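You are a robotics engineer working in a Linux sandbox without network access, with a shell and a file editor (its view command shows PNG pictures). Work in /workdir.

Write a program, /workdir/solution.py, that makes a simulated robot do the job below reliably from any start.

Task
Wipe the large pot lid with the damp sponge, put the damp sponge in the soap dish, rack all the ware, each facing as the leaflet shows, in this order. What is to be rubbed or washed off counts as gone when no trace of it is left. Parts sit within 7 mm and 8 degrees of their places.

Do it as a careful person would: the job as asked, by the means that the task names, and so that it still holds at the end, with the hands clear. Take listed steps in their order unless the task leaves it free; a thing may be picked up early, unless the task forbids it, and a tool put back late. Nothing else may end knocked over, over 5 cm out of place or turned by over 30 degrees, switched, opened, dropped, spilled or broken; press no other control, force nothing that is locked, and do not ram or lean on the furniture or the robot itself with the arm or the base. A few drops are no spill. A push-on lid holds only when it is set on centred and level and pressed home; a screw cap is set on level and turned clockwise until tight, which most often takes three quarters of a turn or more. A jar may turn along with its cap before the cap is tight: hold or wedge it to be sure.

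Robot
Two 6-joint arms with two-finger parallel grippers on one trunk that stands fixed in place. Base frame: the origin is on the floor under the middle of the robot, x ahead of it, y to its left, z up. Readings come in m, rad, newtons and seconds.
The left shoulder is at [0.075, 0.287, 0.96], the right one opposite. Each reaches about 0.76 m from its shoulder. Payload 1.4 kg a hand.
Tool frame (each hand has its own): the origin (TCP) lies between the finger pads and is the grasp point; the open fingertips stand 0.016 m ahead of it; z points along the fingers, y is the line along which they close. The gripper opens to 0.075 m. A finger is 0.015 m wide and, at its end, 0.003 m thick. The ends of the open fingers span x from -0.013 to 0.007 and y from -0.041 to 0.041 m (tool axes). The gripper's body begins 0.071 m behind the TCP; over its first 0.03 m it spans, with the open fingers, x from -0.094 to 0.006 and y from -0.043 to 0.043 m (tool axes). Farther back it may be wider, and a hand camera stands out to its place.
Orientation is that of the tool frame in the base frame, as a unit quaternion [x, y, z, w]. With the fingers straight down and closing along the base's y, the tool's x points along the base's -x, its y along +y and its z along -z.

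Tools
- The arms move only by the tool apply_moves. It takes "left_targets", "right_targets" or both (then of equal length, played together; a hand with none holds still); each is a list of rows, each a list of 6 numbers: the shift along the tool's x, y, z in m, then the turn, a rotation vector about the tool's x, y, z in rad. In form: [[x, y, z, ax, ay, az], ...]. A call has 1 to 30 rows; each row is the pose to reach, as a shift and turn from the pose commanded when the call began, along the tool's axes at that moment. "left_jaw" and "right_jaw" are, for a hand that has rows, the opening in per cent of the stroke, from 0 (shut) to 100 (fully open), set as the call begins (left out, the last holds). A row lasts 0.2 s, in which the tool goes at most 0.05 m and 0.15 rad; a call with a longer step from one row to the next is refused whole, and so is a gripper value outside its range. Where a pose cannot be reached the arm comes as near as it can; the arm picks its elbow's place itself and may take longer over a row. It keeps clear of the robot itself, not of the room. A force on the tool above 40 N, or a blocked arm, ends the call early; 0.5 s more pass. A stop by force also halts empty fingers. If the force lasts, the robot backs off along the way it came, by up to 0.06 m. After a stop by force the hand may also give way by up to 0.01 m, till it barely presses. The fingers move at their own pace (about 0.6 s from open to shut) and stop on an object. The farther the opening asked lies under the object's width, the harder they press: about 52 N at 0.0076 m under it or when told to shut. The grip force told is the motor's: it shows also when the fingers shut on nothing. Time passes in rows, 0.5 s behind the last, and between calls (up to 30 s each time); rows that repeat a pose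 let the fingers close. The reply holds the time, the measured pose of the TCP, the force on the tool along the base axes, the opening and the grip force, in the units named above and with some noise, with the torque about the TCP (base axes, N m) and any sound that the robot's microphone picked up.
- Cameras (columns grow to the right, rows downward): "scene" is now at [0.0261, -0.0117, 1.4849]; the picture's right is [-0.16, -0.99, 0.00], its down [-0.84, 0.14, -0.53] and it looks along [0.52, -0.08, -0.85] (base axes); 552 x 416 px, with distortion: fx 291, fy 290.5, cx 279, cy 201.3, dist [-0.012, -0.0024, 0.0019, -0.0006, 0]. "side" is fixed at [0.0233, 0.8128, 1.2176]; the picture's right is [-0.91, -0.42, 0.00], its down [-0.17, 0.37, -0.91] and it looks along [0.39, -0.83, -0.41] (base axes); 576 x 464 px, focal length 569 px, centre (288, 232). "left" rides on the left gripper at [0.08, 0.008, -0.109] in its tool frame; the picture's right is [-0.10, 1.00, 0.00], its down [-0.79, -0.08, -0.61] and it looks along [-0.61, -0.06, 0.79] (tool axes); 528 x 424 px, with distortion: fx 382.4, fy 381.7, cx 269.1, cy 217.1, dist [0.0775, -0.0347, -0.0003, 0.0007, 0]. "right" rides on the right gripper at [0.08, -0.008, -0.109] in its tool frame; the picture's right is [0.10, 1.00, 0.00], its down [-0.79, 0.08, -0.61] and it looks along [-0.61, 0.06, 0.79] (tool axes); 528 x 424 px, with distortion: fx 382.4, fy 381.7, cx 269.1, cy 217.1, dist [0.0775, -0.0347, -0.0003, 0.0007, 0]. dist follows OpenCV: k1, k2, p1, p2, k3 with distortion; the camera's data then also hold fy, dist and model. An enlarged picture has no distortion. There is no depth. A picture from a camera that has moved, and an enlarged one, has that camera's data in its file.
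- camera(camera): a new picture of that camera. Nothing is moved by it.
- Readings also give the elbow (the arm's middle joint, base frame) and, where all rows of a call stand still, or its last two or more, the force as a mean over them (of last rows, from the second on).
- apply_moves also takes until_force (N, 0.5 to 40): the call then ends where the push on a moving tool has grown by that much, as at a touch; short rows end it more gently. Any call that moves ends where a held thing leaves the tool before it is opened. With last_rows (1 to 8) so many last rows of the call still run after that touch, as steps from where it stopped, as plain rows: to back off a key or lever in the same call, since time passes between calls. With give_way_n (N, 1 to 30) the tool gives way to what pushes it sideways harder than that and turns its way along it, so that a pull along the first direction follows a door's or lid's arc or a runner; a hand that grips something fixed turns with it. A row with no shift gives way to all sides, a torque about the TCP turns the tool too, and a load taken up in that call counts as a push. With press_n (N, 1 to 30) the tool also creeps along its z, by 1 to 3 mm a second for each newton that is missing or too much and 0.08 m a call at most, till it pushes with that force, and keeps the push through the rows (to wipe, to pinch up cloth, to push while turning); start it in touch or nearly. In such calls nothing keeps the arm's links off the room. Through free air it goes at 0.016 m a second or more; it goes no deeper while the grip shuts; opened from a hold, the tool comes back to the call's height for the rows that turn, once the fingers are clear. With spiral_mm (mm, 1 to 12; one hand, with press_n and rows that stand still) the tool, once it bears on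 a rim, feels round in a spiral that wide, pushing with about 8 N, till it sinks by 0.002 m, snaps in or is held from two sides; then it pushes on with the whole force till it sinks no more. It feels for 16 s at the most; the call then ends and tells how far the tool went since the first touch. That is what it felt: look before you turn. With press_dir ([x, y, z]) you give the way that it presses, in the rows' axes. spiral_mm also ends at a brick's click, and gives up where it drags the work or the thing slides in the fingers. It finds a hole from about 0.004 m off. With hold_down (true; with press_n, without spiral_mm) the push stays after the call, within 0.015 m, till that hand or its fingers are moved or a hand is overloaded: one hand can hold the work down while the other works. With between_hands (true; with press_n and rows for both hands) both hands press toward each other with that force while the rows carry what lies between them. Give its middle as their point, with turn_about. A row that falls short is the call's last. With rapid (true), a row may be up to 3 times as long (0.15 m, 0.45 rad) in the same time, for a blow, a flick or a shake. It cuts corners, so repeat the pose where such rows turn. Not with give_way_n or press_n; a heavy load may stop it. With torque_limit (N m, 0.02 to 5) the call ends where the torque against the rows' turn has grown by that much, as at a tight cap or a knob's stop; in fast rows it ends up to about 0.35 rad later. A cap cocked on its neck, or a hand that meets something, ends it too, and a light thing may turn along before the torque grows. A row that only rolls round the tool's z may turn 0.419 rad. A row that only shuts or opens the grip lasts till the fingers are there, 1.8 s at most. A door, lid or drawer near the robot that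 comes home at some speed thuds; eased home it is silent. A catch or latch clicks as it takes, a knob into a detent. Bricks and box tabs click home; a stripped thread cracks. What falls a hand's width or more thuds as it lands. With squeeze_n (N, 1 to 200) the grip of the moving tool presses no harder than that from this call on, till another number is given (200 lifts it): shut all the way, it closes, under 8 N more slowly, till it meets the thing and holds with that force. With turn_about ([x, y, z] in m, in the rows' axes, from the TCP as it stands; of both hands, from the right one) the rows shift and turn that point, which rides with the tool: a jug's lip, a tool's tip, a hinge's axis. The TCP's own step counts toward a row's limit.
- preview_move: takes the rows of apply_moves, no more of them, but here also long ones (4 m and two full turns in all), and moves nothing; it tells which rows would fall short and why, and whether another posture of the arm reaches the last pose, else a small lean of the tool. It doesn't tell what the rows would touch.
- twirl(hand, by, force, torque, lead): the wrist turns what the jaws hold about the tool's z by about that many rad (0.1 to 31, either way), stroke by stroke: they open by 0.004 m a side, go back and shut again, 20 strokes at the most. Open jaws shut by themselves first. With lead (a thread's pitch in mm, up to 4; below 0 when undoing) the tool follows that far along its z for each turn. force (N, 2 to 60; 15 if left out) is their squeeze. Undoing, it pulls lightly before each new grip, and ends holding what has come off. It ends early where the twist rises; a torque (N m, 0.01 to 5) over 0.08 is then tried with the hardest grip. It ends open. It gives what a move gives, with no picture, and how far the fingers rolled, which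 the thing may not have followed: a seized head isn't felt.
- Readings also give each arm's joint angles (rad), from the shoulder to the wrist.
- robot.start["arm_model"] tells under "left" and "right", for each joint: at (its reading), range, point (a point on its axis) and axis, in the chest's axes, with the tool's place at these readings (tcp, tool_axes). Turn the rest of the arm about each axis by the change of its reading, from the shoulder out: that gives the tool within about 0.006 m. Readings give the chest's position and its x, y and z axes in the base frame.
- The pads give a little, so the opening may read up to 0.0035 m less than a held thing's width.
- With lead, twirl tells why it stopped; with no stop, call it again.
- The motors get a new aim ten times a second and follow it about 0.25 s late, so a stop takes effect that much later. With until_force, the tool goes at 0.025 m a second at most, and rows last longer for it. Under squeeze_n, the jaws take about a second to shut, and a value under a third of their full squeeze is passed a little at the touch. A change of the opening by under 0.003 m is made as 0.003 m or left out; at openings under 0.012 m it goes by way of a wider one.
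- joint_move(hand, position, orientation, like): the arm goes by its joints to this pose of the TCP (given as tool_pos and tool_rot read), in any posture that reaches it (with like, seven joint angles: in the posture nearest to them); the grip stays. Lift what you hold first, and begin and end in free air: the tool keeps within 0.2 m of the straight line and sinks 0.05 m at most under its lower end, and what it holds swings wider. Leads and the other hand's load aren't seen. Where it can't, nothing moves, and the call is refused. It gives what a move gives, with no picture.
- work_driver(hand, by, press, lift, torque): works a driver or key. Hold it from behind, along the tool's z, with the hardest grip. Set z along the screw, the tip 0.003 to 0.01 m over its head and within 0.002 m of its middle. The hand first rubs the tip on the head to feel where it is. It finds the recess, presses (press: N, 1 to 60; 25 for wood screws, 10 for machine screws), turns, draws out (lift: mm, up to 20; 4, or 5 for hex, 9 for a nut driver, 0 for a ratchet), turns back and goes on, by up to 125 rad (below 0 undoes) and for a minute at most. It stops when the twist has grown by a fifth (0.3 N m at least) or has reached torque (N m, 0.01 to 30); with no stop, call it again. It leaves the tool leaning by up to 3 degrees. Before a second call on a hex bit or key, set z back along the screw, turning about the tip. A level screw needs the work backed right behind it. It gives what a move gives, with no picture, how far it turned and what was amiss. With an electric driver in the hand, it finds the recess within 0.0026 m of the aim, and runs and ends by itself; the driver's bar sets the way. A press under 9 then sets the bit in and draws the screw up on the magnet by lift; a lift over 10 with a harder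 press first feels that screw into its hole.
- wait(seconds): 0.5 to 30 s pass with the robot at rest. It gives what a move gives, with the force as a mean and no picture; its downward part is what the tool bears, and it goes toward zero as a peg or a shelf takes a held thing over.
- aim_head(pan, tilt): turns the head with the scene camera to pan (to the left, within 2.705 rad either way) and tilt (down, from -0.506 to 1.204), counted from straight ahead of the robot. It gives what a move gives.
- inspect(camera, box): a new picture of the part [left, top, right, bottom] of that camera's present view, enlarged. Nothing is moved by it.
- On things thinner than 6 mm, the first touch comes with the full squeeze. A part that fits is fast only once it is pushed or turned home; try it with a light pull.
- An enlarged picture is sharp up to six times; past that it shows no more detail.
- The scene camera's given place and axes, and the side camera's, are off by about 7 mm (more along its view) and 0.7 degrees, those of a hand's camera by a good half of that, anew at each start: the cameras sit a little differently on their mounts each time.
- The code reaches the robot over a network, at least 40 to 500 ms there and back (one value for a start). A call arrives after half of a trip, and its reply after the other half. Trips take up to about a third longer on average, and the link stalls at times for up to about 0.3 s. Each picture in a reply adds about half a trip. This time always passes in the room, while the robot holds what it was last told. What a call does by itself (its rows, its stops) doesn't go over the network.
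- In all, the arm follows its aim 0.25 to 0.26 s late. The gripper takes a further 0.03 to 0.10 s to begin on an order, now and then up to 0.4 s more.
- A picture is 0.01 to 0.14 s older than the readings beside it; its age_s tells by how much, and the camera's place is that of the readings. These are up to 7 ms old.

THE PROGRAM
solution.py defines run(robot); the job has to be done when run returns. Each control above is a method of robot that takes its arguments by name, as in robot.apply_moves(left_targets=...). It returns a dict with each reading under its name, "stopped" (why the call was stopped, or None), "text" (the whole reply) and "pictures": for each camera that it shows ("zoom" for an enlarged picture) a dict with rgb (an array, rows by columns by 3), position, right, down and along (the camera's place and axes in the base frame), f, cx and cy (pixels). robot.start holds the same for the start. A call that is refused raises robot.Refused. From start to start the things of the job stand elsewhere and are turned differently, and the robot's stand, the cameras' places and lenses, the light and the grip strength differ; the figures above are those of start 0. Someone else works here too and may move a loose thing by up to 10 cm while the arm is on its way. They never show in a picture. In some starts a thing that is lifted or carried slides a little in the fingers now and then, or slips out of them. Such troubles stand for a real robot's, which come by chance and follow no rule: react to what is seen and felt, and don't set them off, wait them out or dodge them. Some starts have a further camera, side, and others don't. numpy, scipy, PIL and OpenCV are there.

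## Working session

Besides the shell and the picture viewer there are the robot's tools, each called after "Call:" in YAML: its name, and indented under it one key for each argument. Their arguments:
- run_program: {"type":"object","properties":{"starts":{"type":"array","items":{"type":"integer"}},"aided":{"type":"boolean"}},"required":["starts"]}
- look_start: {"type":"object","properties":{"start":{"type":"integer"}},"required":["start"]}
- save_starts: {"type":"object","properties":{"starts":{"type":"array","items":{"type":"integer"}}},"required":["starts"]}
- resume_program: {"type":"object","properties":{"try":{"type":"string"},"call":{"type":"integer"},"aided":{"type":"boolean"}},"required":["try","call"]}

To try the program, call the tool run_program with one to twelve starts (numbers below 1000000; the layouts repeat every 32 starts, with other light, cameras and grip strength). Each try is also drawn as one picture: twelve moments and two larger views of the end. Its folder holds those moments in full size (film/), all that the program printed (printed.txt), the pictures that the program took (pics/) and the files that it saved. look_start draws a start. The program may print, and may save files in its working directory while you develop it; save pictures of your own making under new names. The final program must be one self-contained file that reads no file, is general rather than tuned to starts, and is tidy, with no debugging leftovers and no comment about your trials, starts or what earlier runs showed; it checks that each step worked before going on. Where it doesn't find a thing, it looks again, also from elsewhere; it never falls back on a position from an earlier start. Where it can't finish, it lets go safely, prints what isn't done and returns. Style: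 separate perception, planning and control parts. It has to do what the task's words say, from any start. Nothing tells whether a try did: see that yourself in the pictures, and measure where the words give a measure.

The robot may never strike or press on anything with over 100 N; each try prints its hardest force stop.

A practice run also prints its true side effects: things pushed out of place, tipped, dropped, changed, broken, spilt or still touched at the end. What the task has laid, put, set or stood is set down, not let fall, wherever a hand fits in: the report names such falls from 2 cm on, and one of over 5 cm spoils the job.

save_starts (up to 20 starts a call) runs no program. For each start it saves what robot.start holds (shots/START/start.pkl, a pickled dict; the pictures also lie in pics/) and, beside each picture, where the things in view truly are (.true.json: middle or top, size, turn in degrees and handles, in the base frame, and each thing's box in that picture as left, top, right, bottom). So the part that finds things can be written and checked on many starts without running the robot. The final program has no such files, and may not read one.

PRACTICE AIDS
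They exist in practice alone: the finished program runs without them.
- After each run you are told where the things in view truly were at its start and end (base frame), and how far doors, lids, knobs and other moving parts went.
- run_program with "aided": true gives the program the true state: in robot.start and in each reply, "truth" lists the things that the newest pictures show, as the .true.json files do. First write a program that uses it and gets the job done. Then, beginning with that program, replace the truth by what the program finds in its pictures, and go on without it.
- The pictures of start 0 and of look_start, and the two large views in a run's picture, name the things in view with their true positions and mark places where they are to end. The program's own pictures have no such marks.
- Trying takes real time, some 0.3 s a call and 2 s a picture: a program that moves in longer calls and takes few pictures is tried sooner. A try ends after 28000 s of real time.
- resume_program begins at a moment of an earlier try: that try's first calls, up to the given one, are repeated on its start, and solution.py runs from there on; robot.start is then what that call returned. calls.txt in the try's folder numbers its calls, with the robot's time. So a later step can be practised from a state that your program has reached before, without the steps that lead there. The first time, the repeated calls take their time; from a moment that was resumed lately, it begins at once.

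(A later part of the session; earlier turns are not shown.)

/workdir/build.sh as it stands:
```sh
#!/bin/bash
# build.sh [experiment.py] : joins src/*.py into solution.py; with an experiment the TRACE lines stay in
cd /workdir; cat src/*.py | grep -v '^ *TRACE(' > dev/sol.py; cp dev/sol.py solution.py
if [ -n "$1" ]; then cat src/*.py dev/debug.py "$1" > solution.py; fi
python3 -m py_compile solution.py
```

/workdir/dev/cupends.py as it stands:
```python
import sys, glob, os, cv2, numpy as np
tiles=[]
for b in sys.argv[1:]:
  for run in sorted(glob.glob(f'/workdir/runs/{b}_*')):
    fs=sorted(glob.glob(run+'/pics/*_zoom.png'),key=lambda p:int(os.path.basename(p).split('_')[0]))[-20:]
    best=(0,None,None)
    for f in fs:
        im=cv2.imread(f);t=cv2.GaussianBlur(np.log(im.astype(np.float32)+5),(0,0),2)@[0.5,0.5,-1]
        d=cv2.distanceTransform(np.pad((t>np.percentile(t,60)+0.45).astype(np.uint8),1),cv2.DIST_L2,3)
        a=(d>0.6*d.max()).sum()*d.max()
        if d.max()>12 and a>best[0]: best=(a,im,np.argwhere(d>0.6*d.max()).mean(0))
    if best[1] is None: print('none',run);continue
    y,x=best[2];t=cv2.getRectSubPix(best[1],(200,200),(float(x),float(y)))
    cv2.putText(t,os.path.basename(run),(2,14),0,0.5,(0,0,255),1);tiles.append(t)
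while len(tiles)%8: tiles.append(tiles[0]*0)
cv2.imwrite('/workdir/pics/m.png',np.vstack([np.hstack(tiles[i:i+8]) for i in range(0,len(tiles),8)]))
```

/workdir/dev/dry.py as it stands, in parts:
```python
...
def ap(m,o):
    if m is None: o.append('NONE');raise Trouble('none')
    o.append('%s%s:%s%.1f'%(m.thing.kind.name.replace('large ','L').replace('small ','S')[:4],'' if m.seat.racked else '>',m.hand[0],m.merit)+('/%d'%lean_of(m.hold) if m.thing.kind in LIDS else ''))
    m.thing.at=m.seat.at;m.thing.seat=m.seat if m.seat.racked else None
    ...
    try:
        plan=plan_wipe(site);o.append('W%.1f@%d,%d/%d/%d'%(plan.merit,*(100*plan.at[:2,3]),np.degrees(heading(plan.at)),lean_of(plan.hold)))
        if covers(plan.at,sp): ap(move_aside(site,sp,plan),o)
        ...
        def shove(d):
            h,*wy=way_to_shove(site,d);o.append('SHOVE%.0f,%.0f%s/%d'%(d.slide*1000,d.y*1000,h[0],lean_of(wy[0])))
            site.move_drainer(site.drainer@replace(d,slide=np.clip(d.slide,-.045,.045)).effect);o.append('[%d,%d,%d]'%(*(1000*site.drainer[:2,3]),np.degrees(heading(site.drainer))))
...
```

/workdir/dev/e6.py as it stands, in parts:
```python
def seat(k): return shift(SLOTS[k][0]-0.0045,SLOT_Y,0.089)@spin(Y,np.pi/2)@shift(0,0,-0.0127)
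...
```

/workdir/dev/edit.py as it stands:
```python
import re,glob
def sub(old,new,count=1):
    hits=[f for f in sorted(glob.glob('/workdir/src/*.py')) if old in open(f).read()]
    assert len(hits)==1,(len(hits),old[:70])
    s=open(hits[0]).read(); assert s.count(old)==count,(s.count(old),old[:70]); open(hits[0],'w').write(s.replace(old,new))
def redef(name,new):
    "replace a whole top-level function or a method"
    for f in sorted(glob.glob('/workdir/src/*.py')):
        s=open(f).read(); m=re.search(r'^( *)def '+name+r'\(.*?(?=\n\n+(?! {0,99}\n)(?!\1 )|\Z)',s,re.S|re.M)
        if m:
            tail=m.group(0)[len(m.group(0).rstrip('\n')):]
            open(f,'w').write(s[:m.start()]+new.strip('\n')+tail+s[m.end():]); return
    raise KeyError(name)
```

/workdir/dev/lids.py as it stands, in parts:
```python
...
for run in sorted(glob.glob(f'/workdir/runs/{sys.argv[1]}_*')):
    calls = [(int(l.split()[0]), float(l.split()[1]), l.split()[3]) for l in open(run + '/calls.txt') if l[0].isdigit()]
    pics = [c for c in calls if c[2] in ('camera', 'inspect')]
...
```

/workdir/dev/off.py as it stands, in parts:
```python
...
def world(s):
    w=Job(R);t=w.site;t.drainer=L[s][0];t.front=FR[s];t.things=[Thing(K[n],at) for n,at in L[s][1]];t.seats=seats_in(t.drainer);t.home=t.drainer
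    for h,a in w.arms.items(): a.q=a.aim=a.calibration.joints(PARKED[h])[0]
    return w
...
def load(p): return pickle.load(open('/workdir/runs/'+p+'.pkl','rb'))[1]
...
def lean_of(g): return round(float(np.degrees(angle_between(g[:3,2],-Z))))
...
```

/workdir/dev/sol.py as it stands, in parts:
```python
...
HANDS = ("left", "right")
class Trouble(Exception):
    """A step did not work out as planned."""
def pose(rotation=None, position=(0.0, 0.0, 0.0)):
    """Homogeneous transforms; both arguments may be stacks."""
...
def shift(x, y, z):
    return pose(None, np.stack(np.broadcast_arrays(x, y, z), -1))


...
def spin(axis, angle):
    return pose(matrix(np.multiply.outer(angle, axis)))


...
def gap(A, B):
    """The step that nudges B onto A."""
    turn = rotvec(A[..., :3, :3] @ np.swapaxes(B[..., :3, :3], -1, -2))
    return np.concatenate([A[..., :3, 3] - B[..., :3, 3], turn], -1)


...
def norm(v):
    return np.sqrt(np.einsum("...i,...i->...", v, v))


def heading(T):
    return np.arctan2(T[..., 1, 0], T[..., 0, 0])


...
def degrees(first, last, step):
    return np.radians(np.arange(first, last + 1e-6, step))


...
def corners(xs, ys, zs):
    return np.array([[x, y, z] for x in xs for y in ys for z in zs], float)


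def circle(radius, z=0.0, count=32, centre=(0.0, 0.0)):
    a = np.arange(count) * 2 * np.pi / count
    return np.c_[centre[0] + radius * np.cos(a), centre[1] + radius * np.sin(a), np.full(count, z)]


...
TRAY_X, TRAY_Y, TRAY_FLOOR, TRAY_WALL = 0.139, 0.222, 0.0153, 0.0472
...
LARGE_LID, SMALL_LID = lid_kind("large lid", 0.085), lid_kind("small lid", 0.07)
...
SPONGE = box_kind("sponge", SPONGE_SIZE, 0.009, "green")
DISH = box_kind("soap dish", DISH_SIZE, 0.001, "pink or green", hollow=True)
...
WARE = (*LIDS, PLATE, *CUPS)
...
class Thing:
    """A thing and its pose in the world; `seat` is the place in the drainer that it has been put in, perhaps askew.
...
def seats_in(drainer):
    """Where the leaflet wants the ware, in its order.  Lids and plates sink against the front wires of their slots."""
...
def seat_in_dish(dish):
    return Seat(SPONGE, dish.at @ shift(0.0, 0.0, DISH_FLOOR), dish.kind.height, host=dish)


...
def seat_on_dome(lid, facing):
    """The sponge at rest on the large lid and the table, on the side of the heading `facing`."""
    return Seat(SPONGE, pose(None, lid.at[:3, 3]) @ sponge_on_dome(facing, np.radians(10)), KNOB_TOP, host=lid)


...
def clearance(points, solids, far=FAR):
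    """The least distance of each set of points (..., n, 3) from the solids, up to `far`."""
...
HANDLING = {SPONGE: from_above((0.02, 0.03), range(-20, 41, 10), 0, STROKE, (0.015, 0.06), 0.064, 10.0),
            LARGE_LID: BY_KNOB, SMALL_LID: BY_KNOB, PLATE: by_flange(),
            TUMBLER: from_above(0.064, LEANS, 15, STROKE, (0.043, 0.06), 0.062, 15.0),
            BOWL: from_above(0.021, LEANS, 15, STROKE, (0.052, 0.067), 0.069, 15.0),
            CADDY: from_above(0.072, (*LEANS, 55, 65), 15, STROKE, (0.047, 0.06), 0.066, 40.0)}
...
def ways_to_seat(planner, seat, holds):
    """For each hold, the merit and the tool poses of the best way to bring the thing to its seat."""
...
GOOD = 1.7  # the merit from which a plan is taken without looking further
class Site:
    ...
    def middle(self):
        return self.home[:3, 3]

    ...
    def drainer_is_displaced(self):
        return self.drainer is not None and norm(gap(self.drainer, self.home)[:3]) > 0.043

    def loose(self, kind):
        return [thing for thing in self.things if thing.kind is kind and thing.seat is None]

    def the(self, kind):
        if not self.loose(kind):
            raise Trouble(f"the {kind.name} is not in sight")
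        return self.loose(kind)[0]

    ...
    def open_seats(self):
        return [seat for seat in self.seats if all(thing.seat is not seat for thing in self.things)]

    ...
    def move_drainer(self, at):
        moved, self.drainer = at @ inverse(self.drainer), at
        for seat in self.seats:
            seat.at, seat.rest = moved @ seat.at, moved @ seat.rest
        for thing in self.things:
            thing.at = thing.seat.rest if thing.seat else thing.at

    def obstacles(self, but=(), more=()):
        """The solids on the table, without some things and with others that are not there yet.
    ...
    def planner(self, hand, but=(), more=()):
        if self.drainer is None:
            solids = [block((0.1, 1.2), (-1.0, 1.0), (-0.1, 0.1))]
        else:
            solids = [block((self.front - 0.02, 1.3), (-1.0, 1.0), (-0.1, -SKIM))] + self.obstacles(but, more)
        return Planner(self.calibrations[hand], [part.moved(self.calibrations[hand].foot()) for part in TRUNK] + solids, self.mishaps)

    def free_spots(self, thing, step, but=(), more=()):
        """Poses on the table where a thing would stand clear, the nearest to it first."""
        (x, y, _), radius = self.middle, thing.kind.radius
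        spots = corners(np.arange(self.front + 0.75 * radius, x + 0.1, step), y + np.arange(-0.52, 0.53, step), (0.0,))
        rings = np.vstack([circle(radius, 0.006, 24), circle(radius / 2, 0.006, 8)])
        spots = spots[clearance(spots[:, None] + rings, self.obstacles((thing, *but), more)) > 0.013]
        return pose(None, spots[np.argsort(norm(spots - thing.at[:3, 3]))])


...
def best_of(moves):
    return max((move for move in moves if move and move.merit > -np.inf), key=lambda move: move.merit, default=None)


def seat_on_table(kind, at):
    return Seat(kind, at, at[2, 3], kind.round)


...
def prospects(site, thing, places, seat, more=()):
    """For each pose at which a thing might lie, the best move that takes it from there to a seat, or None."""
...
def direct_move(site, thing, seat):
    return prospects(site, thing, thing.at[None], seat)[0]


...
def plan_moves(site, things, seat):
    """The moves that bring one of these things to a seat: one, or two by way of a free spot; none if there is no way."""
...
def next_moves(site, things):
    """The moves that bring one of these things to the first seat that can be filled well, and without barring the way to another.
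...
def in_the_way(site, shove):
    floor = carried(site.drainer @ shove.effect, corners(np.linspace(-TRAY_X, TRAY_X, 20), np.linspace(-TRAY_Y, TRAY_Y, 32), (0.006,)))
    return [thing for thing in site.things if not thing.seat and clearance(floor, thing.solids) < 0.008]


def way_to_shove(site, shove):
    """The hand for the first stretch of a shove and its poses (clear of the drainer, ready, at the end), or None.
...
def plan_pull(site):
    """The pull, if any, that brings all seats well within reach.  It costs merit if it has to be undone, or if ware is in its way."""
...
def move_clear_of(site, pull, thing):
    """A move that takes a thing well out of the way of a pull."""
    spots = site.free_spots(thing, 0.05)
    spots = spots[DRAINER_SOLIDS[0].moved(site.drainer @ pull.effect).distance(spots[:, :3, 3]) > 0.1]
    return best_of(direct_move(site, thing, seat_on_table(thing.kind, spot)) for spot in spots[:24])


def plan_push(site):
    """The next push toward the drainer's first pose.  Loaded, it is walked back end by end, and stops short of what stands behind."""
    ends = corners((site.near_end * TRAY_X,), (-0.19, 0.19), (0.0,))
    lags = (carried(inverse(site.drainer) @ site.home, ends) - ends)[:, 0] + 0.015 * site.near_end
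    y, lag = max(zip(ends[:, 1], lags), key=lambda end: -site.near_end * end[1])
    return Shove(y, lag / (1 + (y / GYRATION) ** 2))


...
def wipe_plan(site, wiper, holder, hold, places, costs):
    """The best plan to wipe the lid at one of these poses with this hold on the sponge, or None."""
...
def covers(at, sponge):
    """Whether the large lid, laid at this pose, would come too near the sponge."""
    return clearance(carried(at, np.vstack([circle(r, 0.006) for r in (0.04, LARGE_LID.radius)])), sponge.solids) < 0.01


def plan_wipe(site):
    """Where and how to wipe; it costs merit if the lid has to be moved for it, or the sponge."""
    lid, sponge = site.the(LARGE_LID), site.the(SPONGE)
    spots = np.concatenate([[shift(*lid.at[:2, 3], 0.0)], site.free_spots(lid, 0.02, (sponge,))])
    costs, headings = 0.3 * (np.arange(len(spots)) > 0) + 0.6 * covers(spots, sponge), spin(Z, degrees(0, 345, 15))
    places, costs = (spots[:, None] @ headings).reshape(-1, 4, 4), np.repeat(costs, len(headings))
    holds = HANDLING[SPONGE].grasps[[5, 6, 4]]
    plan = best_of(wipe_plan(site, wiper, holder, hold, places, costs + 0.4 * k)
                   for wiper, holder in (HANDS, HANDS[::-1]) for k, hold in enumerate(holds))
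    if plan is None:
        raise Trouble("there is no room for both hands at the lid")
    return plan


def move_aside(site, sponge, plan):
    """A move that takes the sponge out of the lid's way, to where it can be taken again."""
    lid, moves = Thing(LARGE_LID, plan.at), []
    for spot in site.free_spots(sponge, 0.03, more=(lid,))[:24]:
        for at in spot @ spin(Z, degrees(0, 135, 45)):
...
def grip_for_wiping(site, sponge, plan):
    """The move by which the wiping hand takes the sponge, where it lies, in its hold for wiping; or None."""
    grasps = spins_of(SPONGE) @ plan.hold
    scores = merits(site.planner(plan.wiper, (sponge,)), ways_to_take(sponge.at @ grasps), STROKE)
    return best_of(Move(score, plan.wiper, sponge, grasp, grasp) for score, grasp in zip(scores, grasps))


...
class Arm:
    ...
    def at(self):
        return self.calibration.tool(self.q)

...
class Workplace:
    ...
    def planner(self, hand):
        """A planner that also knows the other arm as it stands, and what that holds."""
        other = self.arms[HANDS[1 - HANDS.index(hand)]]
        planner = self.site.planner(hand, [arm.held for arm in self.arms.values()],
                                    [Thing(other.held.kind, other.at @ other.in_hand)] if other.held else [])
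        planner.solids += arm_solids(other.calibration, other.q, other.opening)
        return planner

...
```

```bash
cd /workdir/dev && export OMP_NUM_THREADS=1 && cat > calibs.py <<'EOF'
from off import *
out=[]
for run in sorted(glob.glob('/workdir/runs/*'))[::-1]:
    fs=sorted(glob.glob(run+'/c[0-9]*.pkl'),key=lambda p:int(os.path.basename(p)[1:-4]))
    if not fs: continue
    try:
        w=pickle.load(open(fs[0],'rb'))[1]
        out.append((os.path.basename(run),{h:(a.calibration.values,a.calibration.base) for h,a in w.arms.items()}))
    except Exception as e: pass
print(len(out));pickle.dump(out,open('calibs.pkl','wb'))
V=np.array([o[1]['right'][0] for o in out]);print((V.std(0)*1000).round(1)); print(np.std([o[1]['right'][1][2,3] for o in out]))
EOF
python3 calibs.py
cat > robust.py <<'EOF'
# planning of the wipe under perturbations
from off import *
C=pickle.load(open('calibs.pkl','rb'))
def perturbed(s,k,push):
    rng=np.random.default_rng(1000*s+k);w=world(s);site=w.site;c=C[rng.integers(len(C))][1]
    for h,a in w.arms.items(): a.calibration.values,a.calibration.base=c[h]
    d=shift(*rng.normal(0,0.004,2),0);site.front+=d[0,3]+rng.normal(0,0.004)
    site.drainer=site.home=d@site.drainer;site.seats=seats_in(site.drainer)
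    for t in site.things: t.at=shift(*rng.normal(0,0.002,2),0)@d@t.at
    if push:
        lid=site.the(LARGE_LID);near=sorted(site.things,key=lambda t:norm(t.at[:3,3]-[0.35,0.2,0]))[:4];t=near[rng.integers(4)]
        sp=site.free_spots(t,0.01);sp=sp[norm(sp[:,:3,3]-t.at[:3,3])<0.1]
        if len(sp): t.at=sp[rng.integers(len(sp))]@spin(Z,heading(t.at))
    return w
def ap(m,o):
    if m is None: raise Trouble('none')
    o.append('%s%s:%s%.1f'%(m.thing.kind.name.replace('large ','L').replace('small ','S')[:4],'' if m.seat.racked else '>',m.hand[0],m.merit))
    m.thing.at=m.seat.at;m.thing.seat=m.seat if m.seat.racked else None
def wipe(site,o):
    lid,sp,dish=site.the(LARGE_LID),site.the(SPONGE),site.the(DISH)
    plan=plan_wipe(site);o.append('W%.1f@%d,%d/%d/%d'%(plan.merit,*(100*plan.at[:2,3]),np.degrees(heading(plan.at)),lean_of(plan.hold)))
    if covers(plan.at,sp): ap(move_aside(site,sp,plan),o)
    if norm(gap(plan.at,lid.at)[:2])>0.001: ap(direct_move(site,lid,seat_on_table(LARGE_LID,plan.at)),o)
    for _ in range(3):
        m=grip_for_wiping(site,sp,plan)
        if m is None or m.merit<GOOD:
            ap((plan_moves(site,[sp],seat_on_dome(lid,heading(plan.at))) or [None])[0],o)
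            m=grip_for_wiping(site,sp,plan)
        if m: break
    else: raise Trouble('no grip')
    if ways_to_seat(site.planner(plan.wiper,(sp,)),seat_in_dish(dish),plan.hold[None])[0][0]<GOOD:
        sp.at=seat_on_dome(lid,heading(plan.at)).at;o.append('rest')
        for x in plan_moves(site,[sp],seat_in_dish(dish)) or [None]: ap(x,o)
    sp.at=seat_in_dish(dish).at
    return plan.merit
if __name__=='__main__':
    n,push=int(sys.argv[1]),int(sys.argv[2])
    for s in [int(x) for x in sys.argv[3:]] or range(32):
        ms,bad=[],[];t0=time.time()
        for k in range(n):
            o=[]
            try: ms.append(wipe(perturbed(s,k,push).site,o))
            except Trouble as e: bad.append((k,' '.join(o),str(e)[:12]))
        print(s,'merits',np.percentile(ms,[0,20,50]) if ms else None,'bad',len(bad),bad[:2],'%.0fs'%(time.time()-t0),flush=True)
EOF
(timeout 560 python3 robust.py 10 0 $(seq 0 15) > r0.txt &  timeout 560 python3 robust.py 10 0 $(seq 16 31) > r1.txt; wait); cat r0.txt r1.txt | cut -c1-220
```

```text
103
[12.9  6.1  8.7  3.7  6.4  3.2  7.1  9.9 16.5 56.6 22.  40.6  0.   0.4  0.5  2.6  8.6  0.   3.7  2.4  3.8  3.9  4.5  2.9]
0.00824383828948682
0 merits [2.7 2.7 2.7] bad 0 [] 11s
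1 merits [0.71 1.87 1.96] bad 0 [] 11s
2 merits [2.1  2.46 2.62] bad 0 [] 10s
3 merits [0.82 1.31 1.76] bad 0 [] 11s
4 merits [2.83 2.99 3.  ] bad 0 [] 13s
5 merits [2.62 2.62 2.66] bad 0 [] 7s
6 merits [2.02 2.02 2.02] bad 0 [] 15s
7 merits [1.99 2.54 2.62] bad 0 [] 9s
8 merits [2.72 2.84 2.88] bad 0 [] 14s
9 merits [2.62 2.62 2.63] bad 0 [] 14s
10 merits [2.68 2.7  2.7 ] bad 0 [] 13s
11 merits [2.62 2.62 2.62] bad 0 [] 11s
12 merits [2.57 2.62 2.62] bad 0 [] 13s
13 merits [2.62 2.62 2.62] bad 0 [] 13s
14 merits [2.62 2.64 2.7 ] bad 0 [] 13s
15 merits [2.02 2.03 2.1 ] bad 0 [] 13s
16 merits [2.46 2.62 2.62] bad 0 [] 9s
17 merits [2.62 2.62 2.66] bad 0 [] 10s
18 merits [2.02 2.19 2.42] bad 0 [] 12s
19 merits [2.62 2.62 2.66] bad 0 [] 12s
20 merits [2.1  2.1  2.35] bad 0 [] 11s
21 merits [1.94 2.02 2.1 ] bad 0 [] 18s
22 merits [2.1 2.1 2.1] bad 0 [] 24s
23 merits [2.62 2.62 2.62] bad 0 [] 13s
24 merits [2.02 2.02 2.02] bad 0 [] 12s
25 merits [2.02 2.15 2.39] bad 0 [] 8s
26 merits [2.62 2.7  2.7 ] bad 0 [] 14s
27 merits [0.7  1.81 1.87] bad 4 [(4, '', 'there is no '), (5, '', 'there is no ')] 9s
28 merits [2.7  2.74 2.87] bad 0 [] 16s
29 merits [1.98 2.02 2.32] bad 0 [] 12s
30 merits [2.39 2.6  2.62] bad 0 [] 12s
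31 merits [2.5  2.62 2.66] bad 0 [] 11s
```

```bash
cd /workdir/dev && export OMP_NUM_THREADS=1 && cat > t2.py <<'EOF'
from robust import *
print(LARGE_LID.radius,TRAY_X,TRAY_Y)
def spots_(site,thing,step,share,but,m):
    (x,y,_),radius=site.middle,thing.kind.radius
    spots=corners(np.arange(site.front+share*radius,x+0.1,step),y+np.arange(-0.52,0.53,step),(0.0,))
    rings=np.vstack([circle(radius,0.006,24),circle(radius/2,0.006,8)])
    return pose(None,spots[clearance(spots[:,None]+rings,site.obstacles((thing,*but)))>m])
def plan(site,step,share,hstep,m=0.013):
    lid,sponge=site.the(LARGE_LID),site.the(SPONGE)
    spots=spots_(site,lid,step,share,(sponge,),m)
    costs,headings=0.3+0.6*covers(spots,sponge),spin(Z,degrees(0,359,hstep))
    places,costs=(spots[:,None]@headings).reshape(-1,4,4),np.repeat(costs,len(headings))
    p=best_of(wipe_plan(site,w,h,hold,places,costs+0.4*k) for w,h in (HANDS,HANDS[::-1]) for k,hold in enumerate(HANDLING[SPONGE].grasps[[5,6,4]]))
    return '%-24s'%('%.1f@%d,%d/%d/%d'%(p.merit,1000*(p.at[0,3]-site.front),1000*p.at[1,3],np.degrees(heading(p.at)),lean_of(p.hold)) if p else None)
for s,ks in ((27,range(10)),(3,range(10)),(1,range(10))):
    for k in ks:
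        site=perturbed(s,k,0).site
        print(s,k,plan(site,0.02,0.75,15),plan(site,0.01,0.75,15),plan(site,0.01,0.75,7.5),plan(site,0.01,0.55,7.5),flush=True)
EOF
timeout 560 python3 t2.py
```

```text
0.085 0.139 0.222
27 0 2.0@63,329/-105/30       2.0@63,329/-105/30       2.0@63,329/-105/30       2.1@46,259/-97/30       
27 1 1.8@63,313/-105/30       1.9@73,333/-105/30       2.0@63,313/-97/30        2.1@46,263/-97/30       
27 2 2.0@63,334/-105/30       2.0@63,334/-105/30       2.0@63,334/-105/30       2.1@46,304/-97/30       
27 3 1.9@63,344/-105/30       1.9@63,344/-105/30       1.9@63,344/-105/30       2.1@46,314/-97/30       
27 4 None                     0.9@93,365/-105/40       1.8@63,335/-97/30        2.1@56,315/-97/30       
27 5 None                     1.6@73,355/-105/30       1.8@63,335/-97/30        2.1@46,315/-97/30       
27 6 0.7@83,380/-105/40       0.9@83,370/-105/40       2.0@63,330/-97/30        2.1@46,290/-90/30       
27 7 None                     0.8@73,370/-105/40       0.9@83,360/-112/40       2.1@46,290/-90/30       
27 8 None                     None                     1.2@73,341/-97/30        2.1@46,291/-90/30       
27 9 1.9@63,344/-105/30       1.9@63,344/-105/30       1.9@63,344/-105/30       2.0@46,324/-97/30       
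3 0 2.2@63,329/-105/30       2.6@63,319/-105/30       2.6@63,319/-105/30       2.6@46,319/-105/30      
3 1 0.8@83,354/-120/40       2.0@63,324/-105/30       2.0@63,324/-105/30       2.6@46,324/-105/30      
3 2 2.3@63,330/-105/30       2.6@63,320/-105/30       2.6@63,320/-105/30       2.6@46,320/-105/30      
3 3 1.3@63,354/-105/40       2.1@63,324/-105/30       2.1@63,324/-105/30       2.6@46,324/-105/30      
3 4 2.3@63,326/-105/30       2.6@63,316/-105/30       2.6@63,316/-105/30       2.6@46,316/-105/30      
3 5 1.4@63,351/-105/40       2.0@63,321/-105/30       2.0@63,321/-105/30       2.6@46,321/-105/30      
3 6 2.1@63,334/-105/30       2.5@63,324/-105/30       2.5@63,324/-105/30       2.6@46,324/-105/30      
3 7 1.3@63,356/-105/40       1.5@63,346/-105/40       1.5@63,346/-105/40       1.5@56,356/-105/40      
3 8 1.4@63,343/-105/40       1.5@63,333/-105/40       1.6@83,343/-112/40       1.7@56,343/-105/40      
3 9 2.3@63,331/-105/30       2.6@63,321/-105/30       2.6@63,321/-105/30       2.6@46,321/-105/30      
1 0 0.7@63,337/-120/40       0.7@63,337/-120/40       1.1@73,307/-112/40       2.0@46,257/-105/30      
1 1 2.0@63,266/-105/30       2.0@63,266/-105/30       2.0@63,266/-105/30       2.1@46,216/-97/30       
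1 2 2.0@63,275/-105/30       2.0@63,275/-105/30       2.0@63,275/-105/30       2.1@46,225/-97/30       
1 3 2.1@63,244/-105/30       2.1@63,234/-105/30       2.1@63,254/-97/30        2.4@46,324/-112/30      
1 4 2.0@63,271/-105/30       2.0@63,271/-105/30       2.1@63,241/-97/30        2.1@46,211/-105/30      
1 5 1.9@63,268/-105/30       1.9@63,268/-105/30       2.0@63,238/-97/30        2.1@46,228/-97/30       
1 6 2.0@63,274/-105/30       2.0@63,274/-105/30       2.0@63,274/-112/30       2.1@46,234/-97/30       
1 7 2.0@63,271/-105/30       2.0@63,271/-105/30       2.0@63,271/-105/30       2.1@46,211/-97/30       
1 8 1.5@63,279/-105/30       1.5@63,279/-105/30       1.5@63,279/-105/30       2.1@46,219/-97/30       
1 9 2.0@63,253/-105/30       2.0@63,253/-105/30       2.0@63,243/-112/30       2.1@46,223/-97/30       
```

```bash
cd /workdir/dev && export OMP_NUM_THREADS=1 && cat > e.py <<'EOF'
from edit import *
sub('''    def free_spots(self, thing, step, but=(), more=()):
        """Poses on the table where a thing would stand clear, the nearest to it first."""
        (x, y, _), radius = self.middle, thing.kind.radius
        spots = corners(np.arange(self.front + 0.75 * radius,''','''    def free_spots(self, thing, step, but=(), more=(), inset=0.75):
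        """Poses where a thing would stand clear, `inset` radii or more from the table's edge; the nearest to it first."""
        (x, y, _), radius = self.middle, thing.kind.radius
        spots = corners(np.arange(self.front + inset * radius,''')
redef('plan_wipe','''def plan_wipe(site):
    """Where and how to wipe; it costs merit if the lid has to be moved for it, or the sponge.

    Where room is short, the search is finer and the lid may lie nearer the table's edge.
    """
    lid, sponge, plan = site.the(LARGE_LID), site.the(SPONGE), None
    for step, turn, inset in ((0.02, 15, 0.75), (0.01, 7.5, 0.75), (0.01, 7.5, 0.55)):
        spots = np.concatenate([[shift(*lid.at[:2, 3], 0.0)], site.free_spots(lid, step, (sponge,), inset=inset)])
        costs, headings = 0.3 * (np.arange(len(spots)) > 0) + 0.6 * covers(spots, sponge), spin(Z, degrees(0, 355, turn))
        places, costs = (spots[:, None] @ headings).reshape(-1, 4, 4), np.repeat(costs, len(headings))
        plan = best_of([plan] + [wipe_plan(site, wiper, holder, hold, places, costs + 0.4 * k) for wiper, holder in (HANDS, HANDS[::-1])
                                 for k, hold in enumerate(HANDLING[SPONGE].grasps[[5, 6, 4]])])
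        if plan and plan.merit > GOOD:
            break
    if plan is None:
        raise Trouble("there is no room for both hands at the lid")
    return plan
''')
EOF
python3 e.py; grep -n "def degrees" -A3 ../src/00_geometry.py; cd ..; ./build.sh; cd dev
(timeout 560 python3 robust.py 30 0 1 3 27 > r0.txt &  timeout 560 python3 robust.py 10 1 > r1.txt; wait); cat r0.txt r1.txt | cut -c1-220
```

```text
92:def degrees(first, last, step):
93-    return np.radians(np.arange(first, last + 1e-6, step))
94-
95-
1 merits [1.76 1.95 2.02] bad 0 [] 52s
3 merits [1.5  2.08 2.3 ] bad 0 [] 114s
27 merits [1.76 1.87 2.01] bad 0 [] 93s
0 merits [2.7 2.7 2.7] bad 0 [] 13s
1 merits [1.95 1.96 2.02] bad 0 [] 22s
2 merits [2.1  2.46 2.62] bad 0 [] 11s
3 merits [1.4  1.48 2.  ] bad 0 [] 52s
4 merits [2.7  2.89 3.  ] bad 0 [] 14s
5 merits [2.1  2.55 2.66] bad 0 [] 8s
6 merits [2.02 2.02 2.02] bad 1 [(6, 'W2.0@40,28/-105/30', 'none')] 15s
7 merits [1.99 2.3  2.62] bad 0 [] 11s
8 merits [2.7  2.71 2.85] bad 0 [] 16s
9 merits [2.62 2.62 2.63] bad 0 [] 15s
10 merits [2.68 2.7  2.7 ] bad 0 [] 13s
11 merits [2.07 2.51 2.62] bad 0 [] 13s
12 merits [2.61 2.62 2.62] bad 0 [] 13s
13 merits [2.3  2.62 2.62] bad 0 [] 12s
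14 merits [2.62 2.67 2.7 ] bad 0 [] 14s
15 merits [2.02 2.08 2.11] bad 0 [] 12s
16 merits [2.46 2.62 2.62] bad 0 [] 10s
17 merits [2.62 2.62 2.62] bad 0 [] 12s
18 merits [2.02 2.15 2.31] bad 0 [] 14s
19 merits [2.24 2.62 2.62] bad 0 [] 14s
20 merits [2.1 2.1 2.3] bad 0 [] 15s
21 merits [1.94 2.02 2.08] bad 0 [] 20s
22 merits [2.1 2.1 2.1] bad 0 [] 24s
23 merits [2.16 2.55 2.62] bad 0 [] 15s
24 merits [2.02 2.02 2.05] bad 0 [] 14s
25 merits [2.02 2.14 2.39] bad 0 [] 11s
26 merits [2.62 2.63 2.7 ] bad 0 [] 15s
27 merits [1.76 1.83 1.94] bad 0 [] 29s
28 merits [2.1 2.7 2.8] bad 0 [] 16s
29 merits [1.98 2.02 2.21] bad 0 [] 12s
30 merits [2.1  2.49 2.62] bad 0 [] 11s
31 merits [2.5  2.62 2.7 ] bad 0 [] 10s
```

```bash
cd /workdir && export OMP_NUM_THREADS=1 && sed -i "s/^    calls = \[/    if 'no room' in open(run + '\/printed.txt').read(): continue\n    calls = [/" dev/lids.py && python3 dev/lids.py 060; python3 dev/cupends.py 060; cd dev; cat > t3.py <<'EOF'
from robust import *
site=perturbed(6,6,1).site;s0=perturbed(6,6,0).site
for a,b in zip(site.things,s0.things):
    if norm(a.at[:3,3]-b.at[:3,3])>0: print(a.kind,a.at[:3,3],b.at[:3,3])
p=plan_wipe(site);print(p.at[:3,3],covers(p.at,site.the(SPONGE)),move_aside(site,site.the(SPONGE),p) is None)
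print([(t.kind.name,(1000*t.at[:2,3]).round().tolist(),round(np.degrees(heading(t.at)))) for t in site.things if t.at[1,3]>0],site.drainer[:3,3],site.front)
EOF
python3 t3.py
```

```text
large lid [0.46 0.46 0.  ] [ 0.43  0.4  -0.  ]
[0.4  0.28 0.  ] True True
[('soap dish', [385.0, 102.0], -75), ('sponge', [402.0, 245.0], -91), ('large lid', [463.0, 462.0], 0), ('small lid', [634.0, 394.0], -1), ('plate', [686.0, 570.0], 2)] [0.67 0.04 0.  ] 0.31944273540131074
```

View /workdir/pics/lids.png

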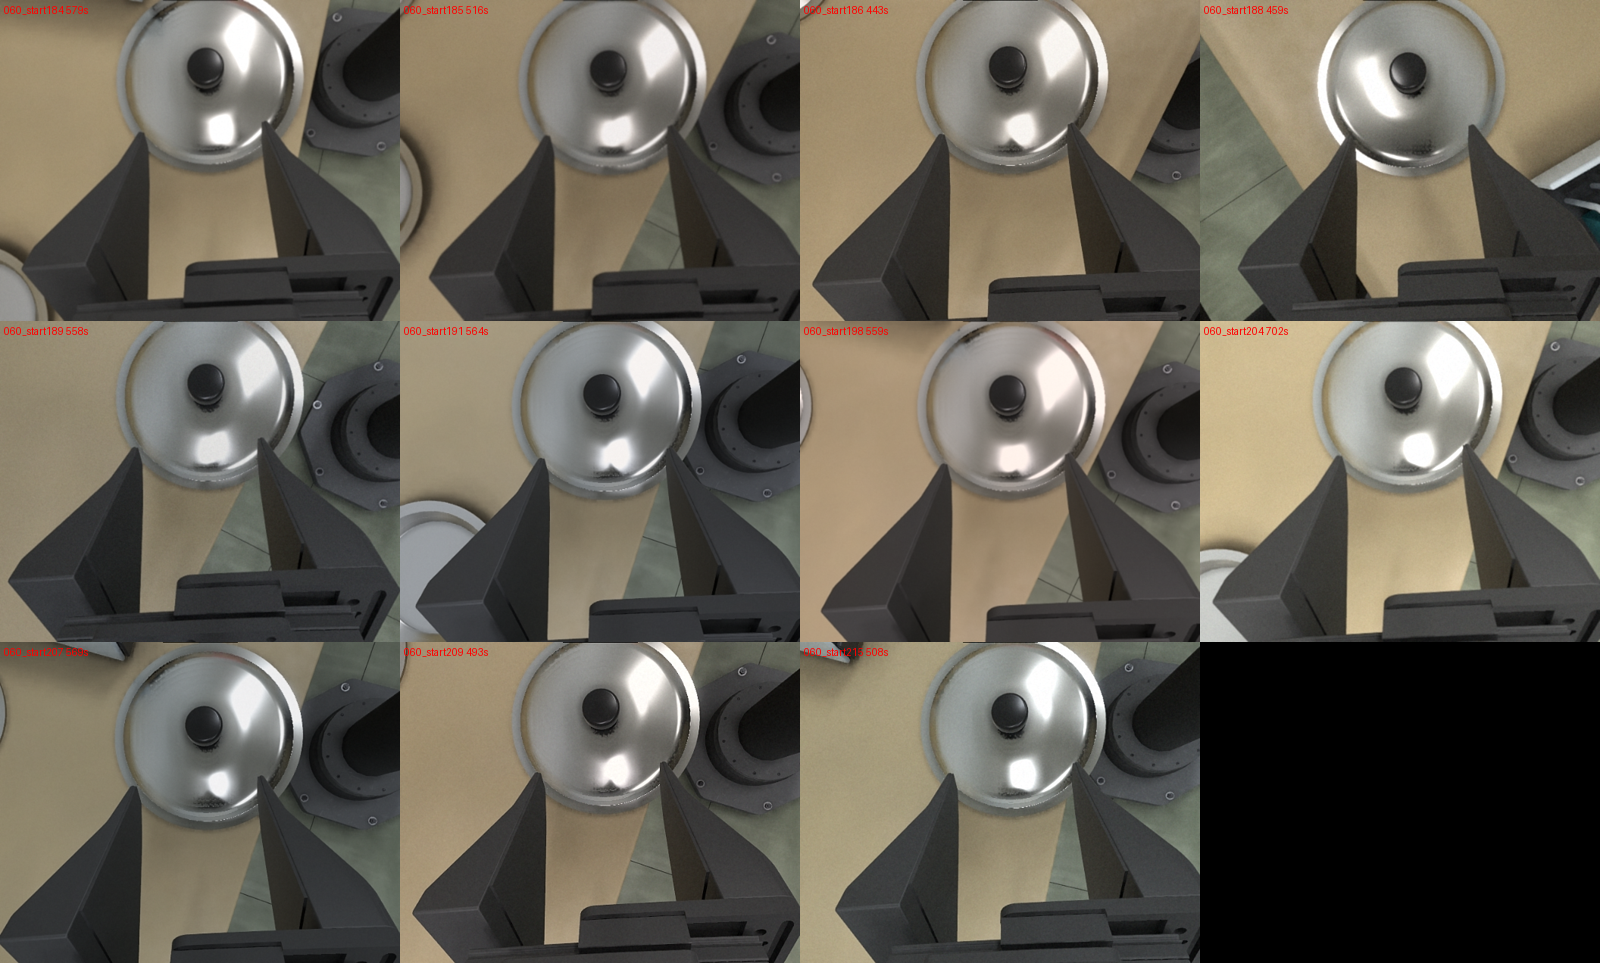

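View /workdir/pics/m.png

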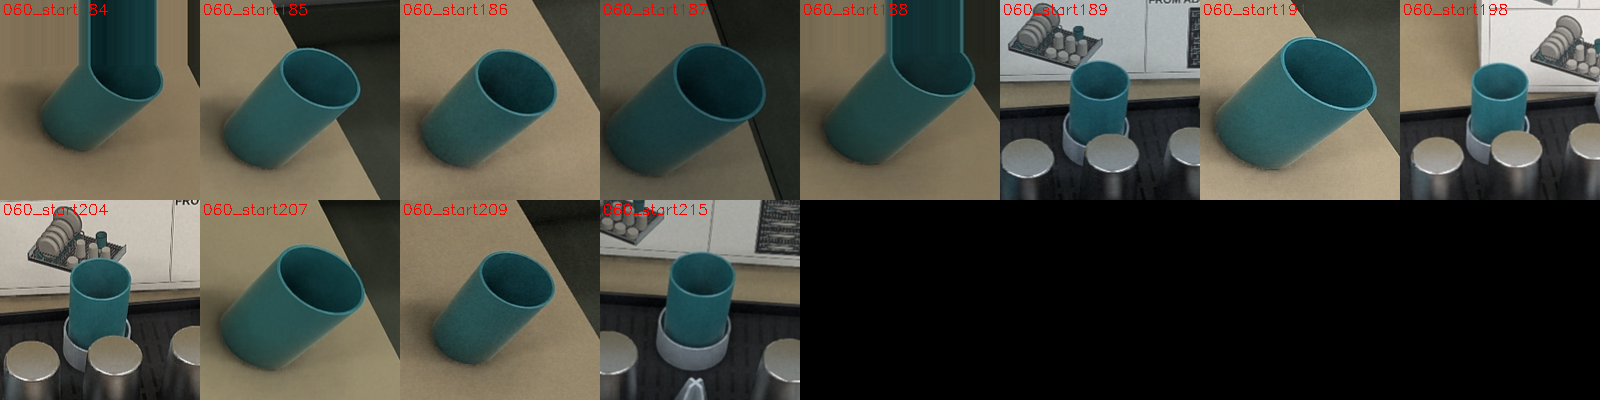

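```bash
cd /workdir/dev && export OMP_NUM_THREADS=1 && cat > t3.py <<'EOF'
from robust import *
site=perturbed(6,6,1).site
plan=plan_wipe(site);sponge=site.the(SPONGE);lid=Thing(LARGE_LID,plan.at)
sp=site.free_spots(sponge,0.03,more=(lid,));print(len(sp),SPONGE.radius)
for spot in sp:
    r=[]
    for at in spot@spin(Z,degrees(0,135,45)):
        a=prospects(site,sponge,at[None],seat_on_dome(lid,heading(plan.at)),(lid,))[0];b=direct_move(site,sponge,seat_on_table(SPONGE,at))
        r.append('%s/%s'%(a and a.hand[0]+'%.1f'%a.merit,b and b.hand[0]+'%.1f'%b.merit))
    print((1000*spot[:2,3]).round(),r)
EOF
python3 t3.py | head -50
```

```text
0 0.050757388624711575
```

```bash
cd /workdir/dev && export OMP_NUM_THREADS=1 && cat > t3.py <<'EOF'
from robust import *
site=perturbed(6,6,1).site
plan=plan_wipe(site);sponge=site.the(SPONGE);lid=Thing(LARGE_LID,plan.at)
for st,ins in((0.01,0.75),(0.01,0.55)):
    sp=site.free_spots(sponge,st,more=(lid,),inset=ins);print(len(sp),(1000*sp[:12,:2,3]).round().tolist())
# extent of things about the drainer, per layout
print([(s,round(min(t.at[1,3]-t.kind.radius for t in x.things)-x.middle[1],2),round(max(t.at[1,3]+t.kind.radius for t in x.things)-x.middle[1],2)) for s in range(32) for x in [world(s).site]].__repr__().replace('np.float64',''))
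EOF
python3 t3.py; cd ..; python3 - <<'EOF'
import glob,cv2,numpy as np
ims=[cv2.imread(sorted(glob.glob(r+'/pics/*_scene.png'))[1])[:290] for r in sorted(glob.glob('runs/060_*'))]
cv2.imwrite('pics/m.png',np.vstack([np.hstack(ims[i:i+3]) for i in range(0,12,3)]))
EOF
```

```text
14 [[758.0, 442.0], [758.0, 452.0], [758.0, -238.0], [758.0, -248.0], [408.0, -428.0], [388.0, -428.0], [378.0, -428.0], [368.0, -428.0], [358.0, -428.0], [368.0, -438.0], [358.0, -438.0], [758.0, -368.0]]
18 [[347.0, 562.0], [757.0, 452.0], [757.0, -238.0], [757.0, -248.0], [347.0, -418.0], [407.0, -428.0], [387.0, -428.0], [377.0, -428.0], [367.0, -428.0], [357.0, -428.0], [347.0, -428.0], [367.0, -438.0]]
[(0, (-0.61), (0.58)), (1, (-0.65), (0.64)), (2, (-0.63), (0.61)), (3, (-0.58), (0.63)), (4, (-0.61), (0.62)), (5, (-0.61), (0.61)), (6, (-0.62), (0.6)), (7, (-0.62), (0.62)), (8, (-0.65), (0.63)), (9, (-0.62), (0.62)), (10, (-0.63), (0.64)), (11, (-0.64), (0.64)), (12, (-0.59), (0.61)), (13, (-0.62), (0.61)), (14, (-0.6), (0.64)), (15, (-0.58), (0.59)), (16, (-0.6), (0.6)), (17, (-0.62), (0.59)), (18, (-0.61), (0.6)), (19, (-0.65), (0.65)), (20, (-0.63), (0.65)), (21, (-0.64), (0.63)), (22, (-0.62), (0.59)), (23, (-0.57), (0.6)), (24, (-0.61), (0.6)), (25, (-0.65), (0.62)), (26, (-0.6), (0.64)), (27, (-0.62), (0.61)), (28, (-0.61), (0.62)), (29, (-0.63), (0.63)), (30, (-0.62), (0.62)), (31, (-0.62), (0.61))]
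```

View /workdir/pics/m.png

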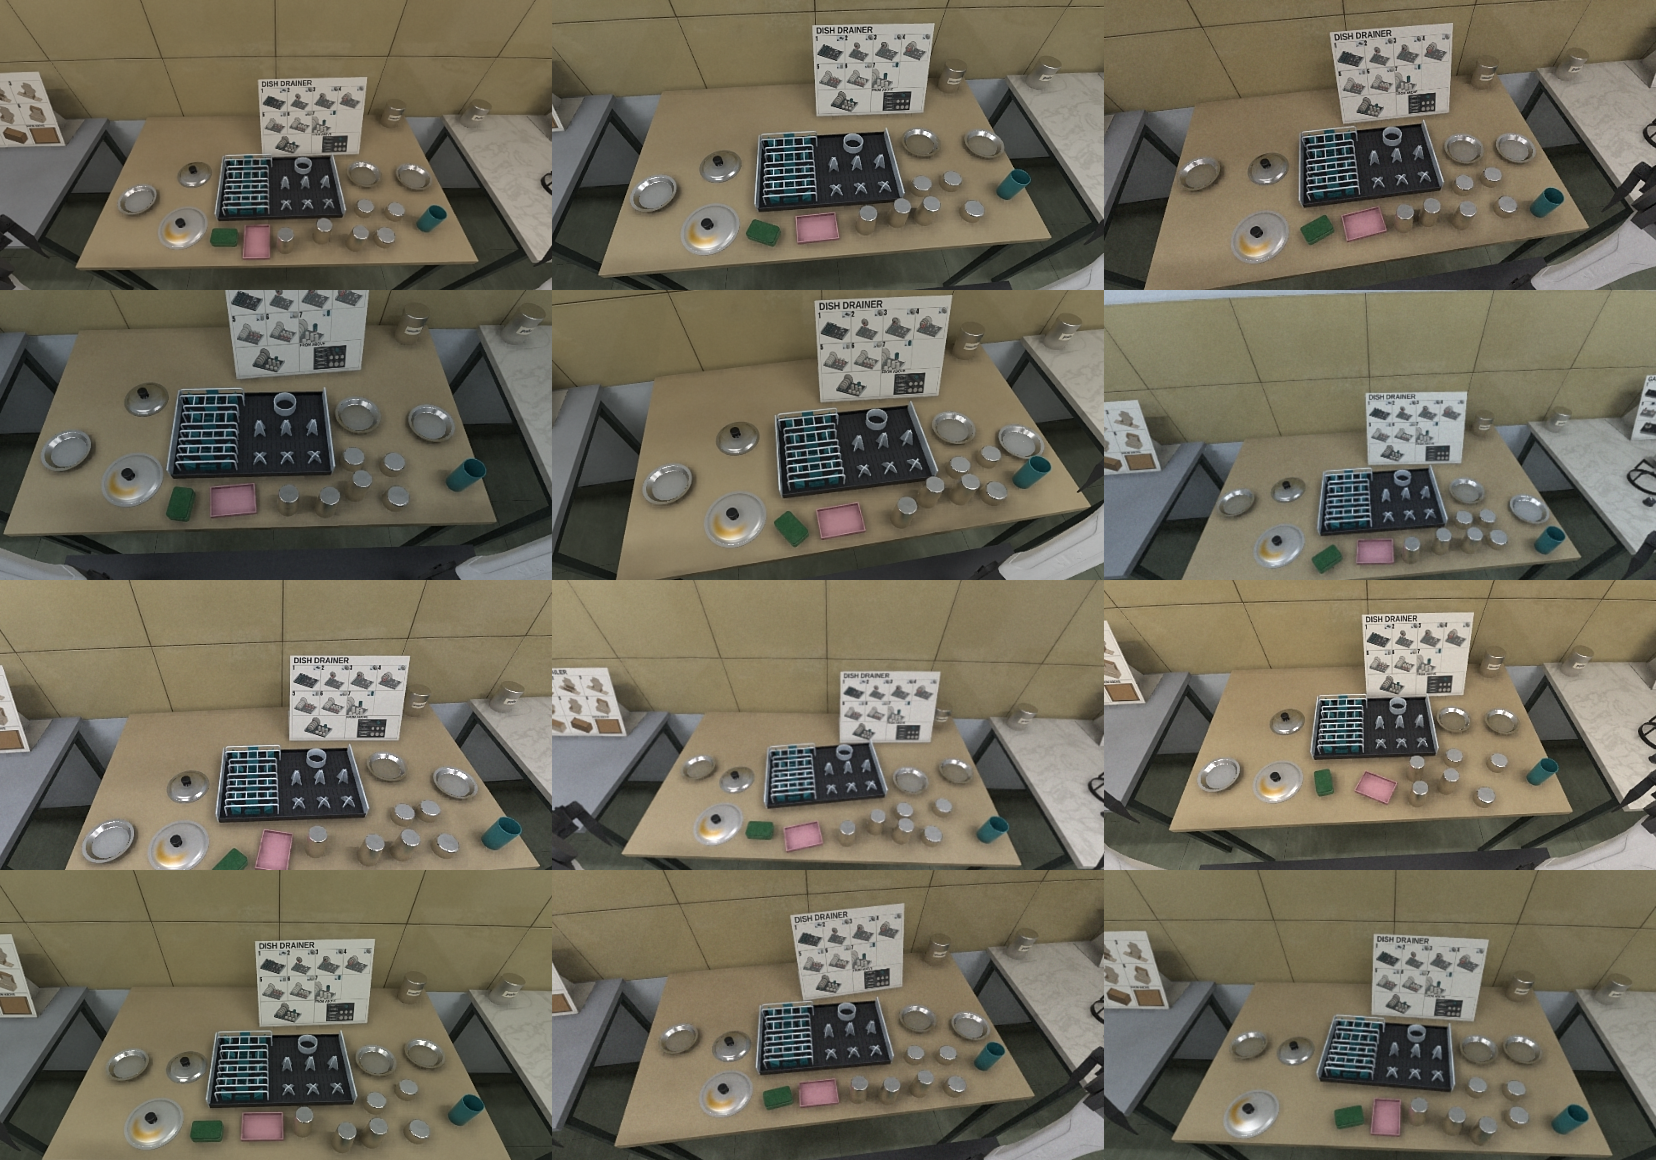

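```bash
cd /workdir/dev && export OMP_NUM_THREADS=1 && cat > e.py <<'EOF'
from edit import *
sub('''        (x, y, _), radius = self.middle, thing.kind.radius
        spots = corners(np.arange(self.front + inset * radius, x + 0.1, step), y + np.arange(-0.52, 0.53, step), (0.0,))''','''        (x, y, _), radius, wide = self.middle, thing.kind.radius, 0.58 if thing.kind is SPONGE else 0.52
        spots = corners(np.arange(self.front + inset * radius, x + 0.1, step), y + np.arange(-wide, wide + 0.01, step), (0.0,))''')
EOF
python3 e.py; cd ..; ./build.sh; cd dev
cat > robust_all.py <<'EOF'
from robust import *
def rack(site,o):
    def shove(d):
        wy=way_to_shove(site,d)
        if wy is None: raise Trouble('no shove')
        o.append('SHOVE%.0f'%(d.slide*1000));site.move_drainer(site.drainer@replace(d,slide=np.clip(d.slide,-.045,.045)).effect)
    for _ in range(10):
        d=plan_pull(site)
        if not d: break
        if ware:=in_the_way(site,d): ap(move_clear_of(site,d,ware[0]),o)
        else: shove(d)
    worst=(9,'')
    for n in range(30):
        moves=next_moves(site,[t for k in WARE for t in site.loose(k)])
        if not moves: break
        worst=min(worst,(round(float(moves[0].merit),1),moves[0].thing.kind.name));ap(moves[0],o)
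    for _ in range(8):
        if site.drainer_is_displaced(): shove(plan_push(site))
    if site.open_seats() or site.drainer_is_displaced(): raise Trouble('LEFT %s'%[x.kind.name for x in site.open_seats()])
    return n,worst
for k in range(int(sys.argv[1]),int(sys.argv[2])):
    for s in [int(x) for x in sys.argv[3:]] or range(32):
        site=perturbed(s,k,0).site;o=[];t0=time.time()
        try: wipe(site,o);print(s,k,'ok',*rack(site,o),sum('SHOVE' in x for x in o),'%.0fs'%(time.time()-t0),flush=True)
        except Trouble as e: print(s,k,'BAD',e,' '.join(o),flush=True)
EOF
python3 robust.py 7 1 6 | cut -c1-200
(timeout 540 python3 robust_all.py 0 1 > a0.txt &  timeout 540 python3 robust_all.py 4 9 27 1 > a1.txt; wait); cat a0.txt a1.txt | cut -c1-260
```

```text
6 merits [2.02 2.02 2.02] bad 0 [] 12s
0 0 ok 12 (2.0, 'bowl') 0 43s
1 0 ok 13 (1.8, 'cutlery cup') 1 29s
2 0 ok 13 (2.0, 'bowl') 0 20s
3 0 ok 13 (1.9, 'small lid') 0 21s
4 0 ok 13 (2.0, 'bowl') 0 37s
5 0 ok 12 (2.0, 'bowl') 0 18s
6 0 ok 13 (1.1, 'cutlery cup') 1 12s
7 0 ok 13 (2.0, 'bowl') 0 21s
8 0 ok 13 (2.0, 'bowl') 0 27s
9 0 ok 13 (2.0, 'bowl') 0 32s
10 0 ok 13 (2.0, 'bowl') 0 34s
11 0 ok 14 (2.0, 'bowl') 0 25s
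12 0 ok 13 (1.7, 'cutlery cup') 1 25s
13 0 ok 13 (2.0, 'bowl') 0 11s
14 0 ok 12 (1.9, 'plate') 0 19s
15 0 ok 12 (1.7, 'small lid') 0 22s
16 0 ok 13 (1.9, 'small lid') 1 34s
17 0 ok 13 (2.0, 'bowl') 0 18s
18 0 BAD LEFT ['plate'] W2.6@36,32/-105/30 Llid>:l3.0 rest spon>:l1.7 tumb>:r2.9 tumb>:l2.9 SHOVE87 SHOVE56 tumb:l2.8 Llid:r1.3 Slid>:l2.4 Slid:r0.1 plat:r2.0 plat>:l2.1 plat:r2.2 bowl>:r1.7 bowl:l1.4 cutl:r2.8 bowl>:r2.1 bowl:l1.6 bowl>:r2.8 bowl:l1.5 tumb:r2
27 4 ok 13 (1.8, 'plate') 0 30s
1 4 ok 13 (1.8, 'cutlery cup') 0 20s
27 5 ok 13 (1.8, 'plate') 0 30s
1 5 ok 13 (1.7, 'plate') 0 45s
27 6 ok 13 (1.9, 'plate') 0 24s
1 6 ok 15 (1.9, 'cutlery cup') 0 12s
27 7 ok 13 (1.9, 'plate') 0 26s
1 7 ok 13 (1.7, 'plate') 0 41s
27 8 ok 13 (2.0, 'small lid') 0 32s
1 8 ok 15 (1.8, 'cutlery cup') 0 17s
```

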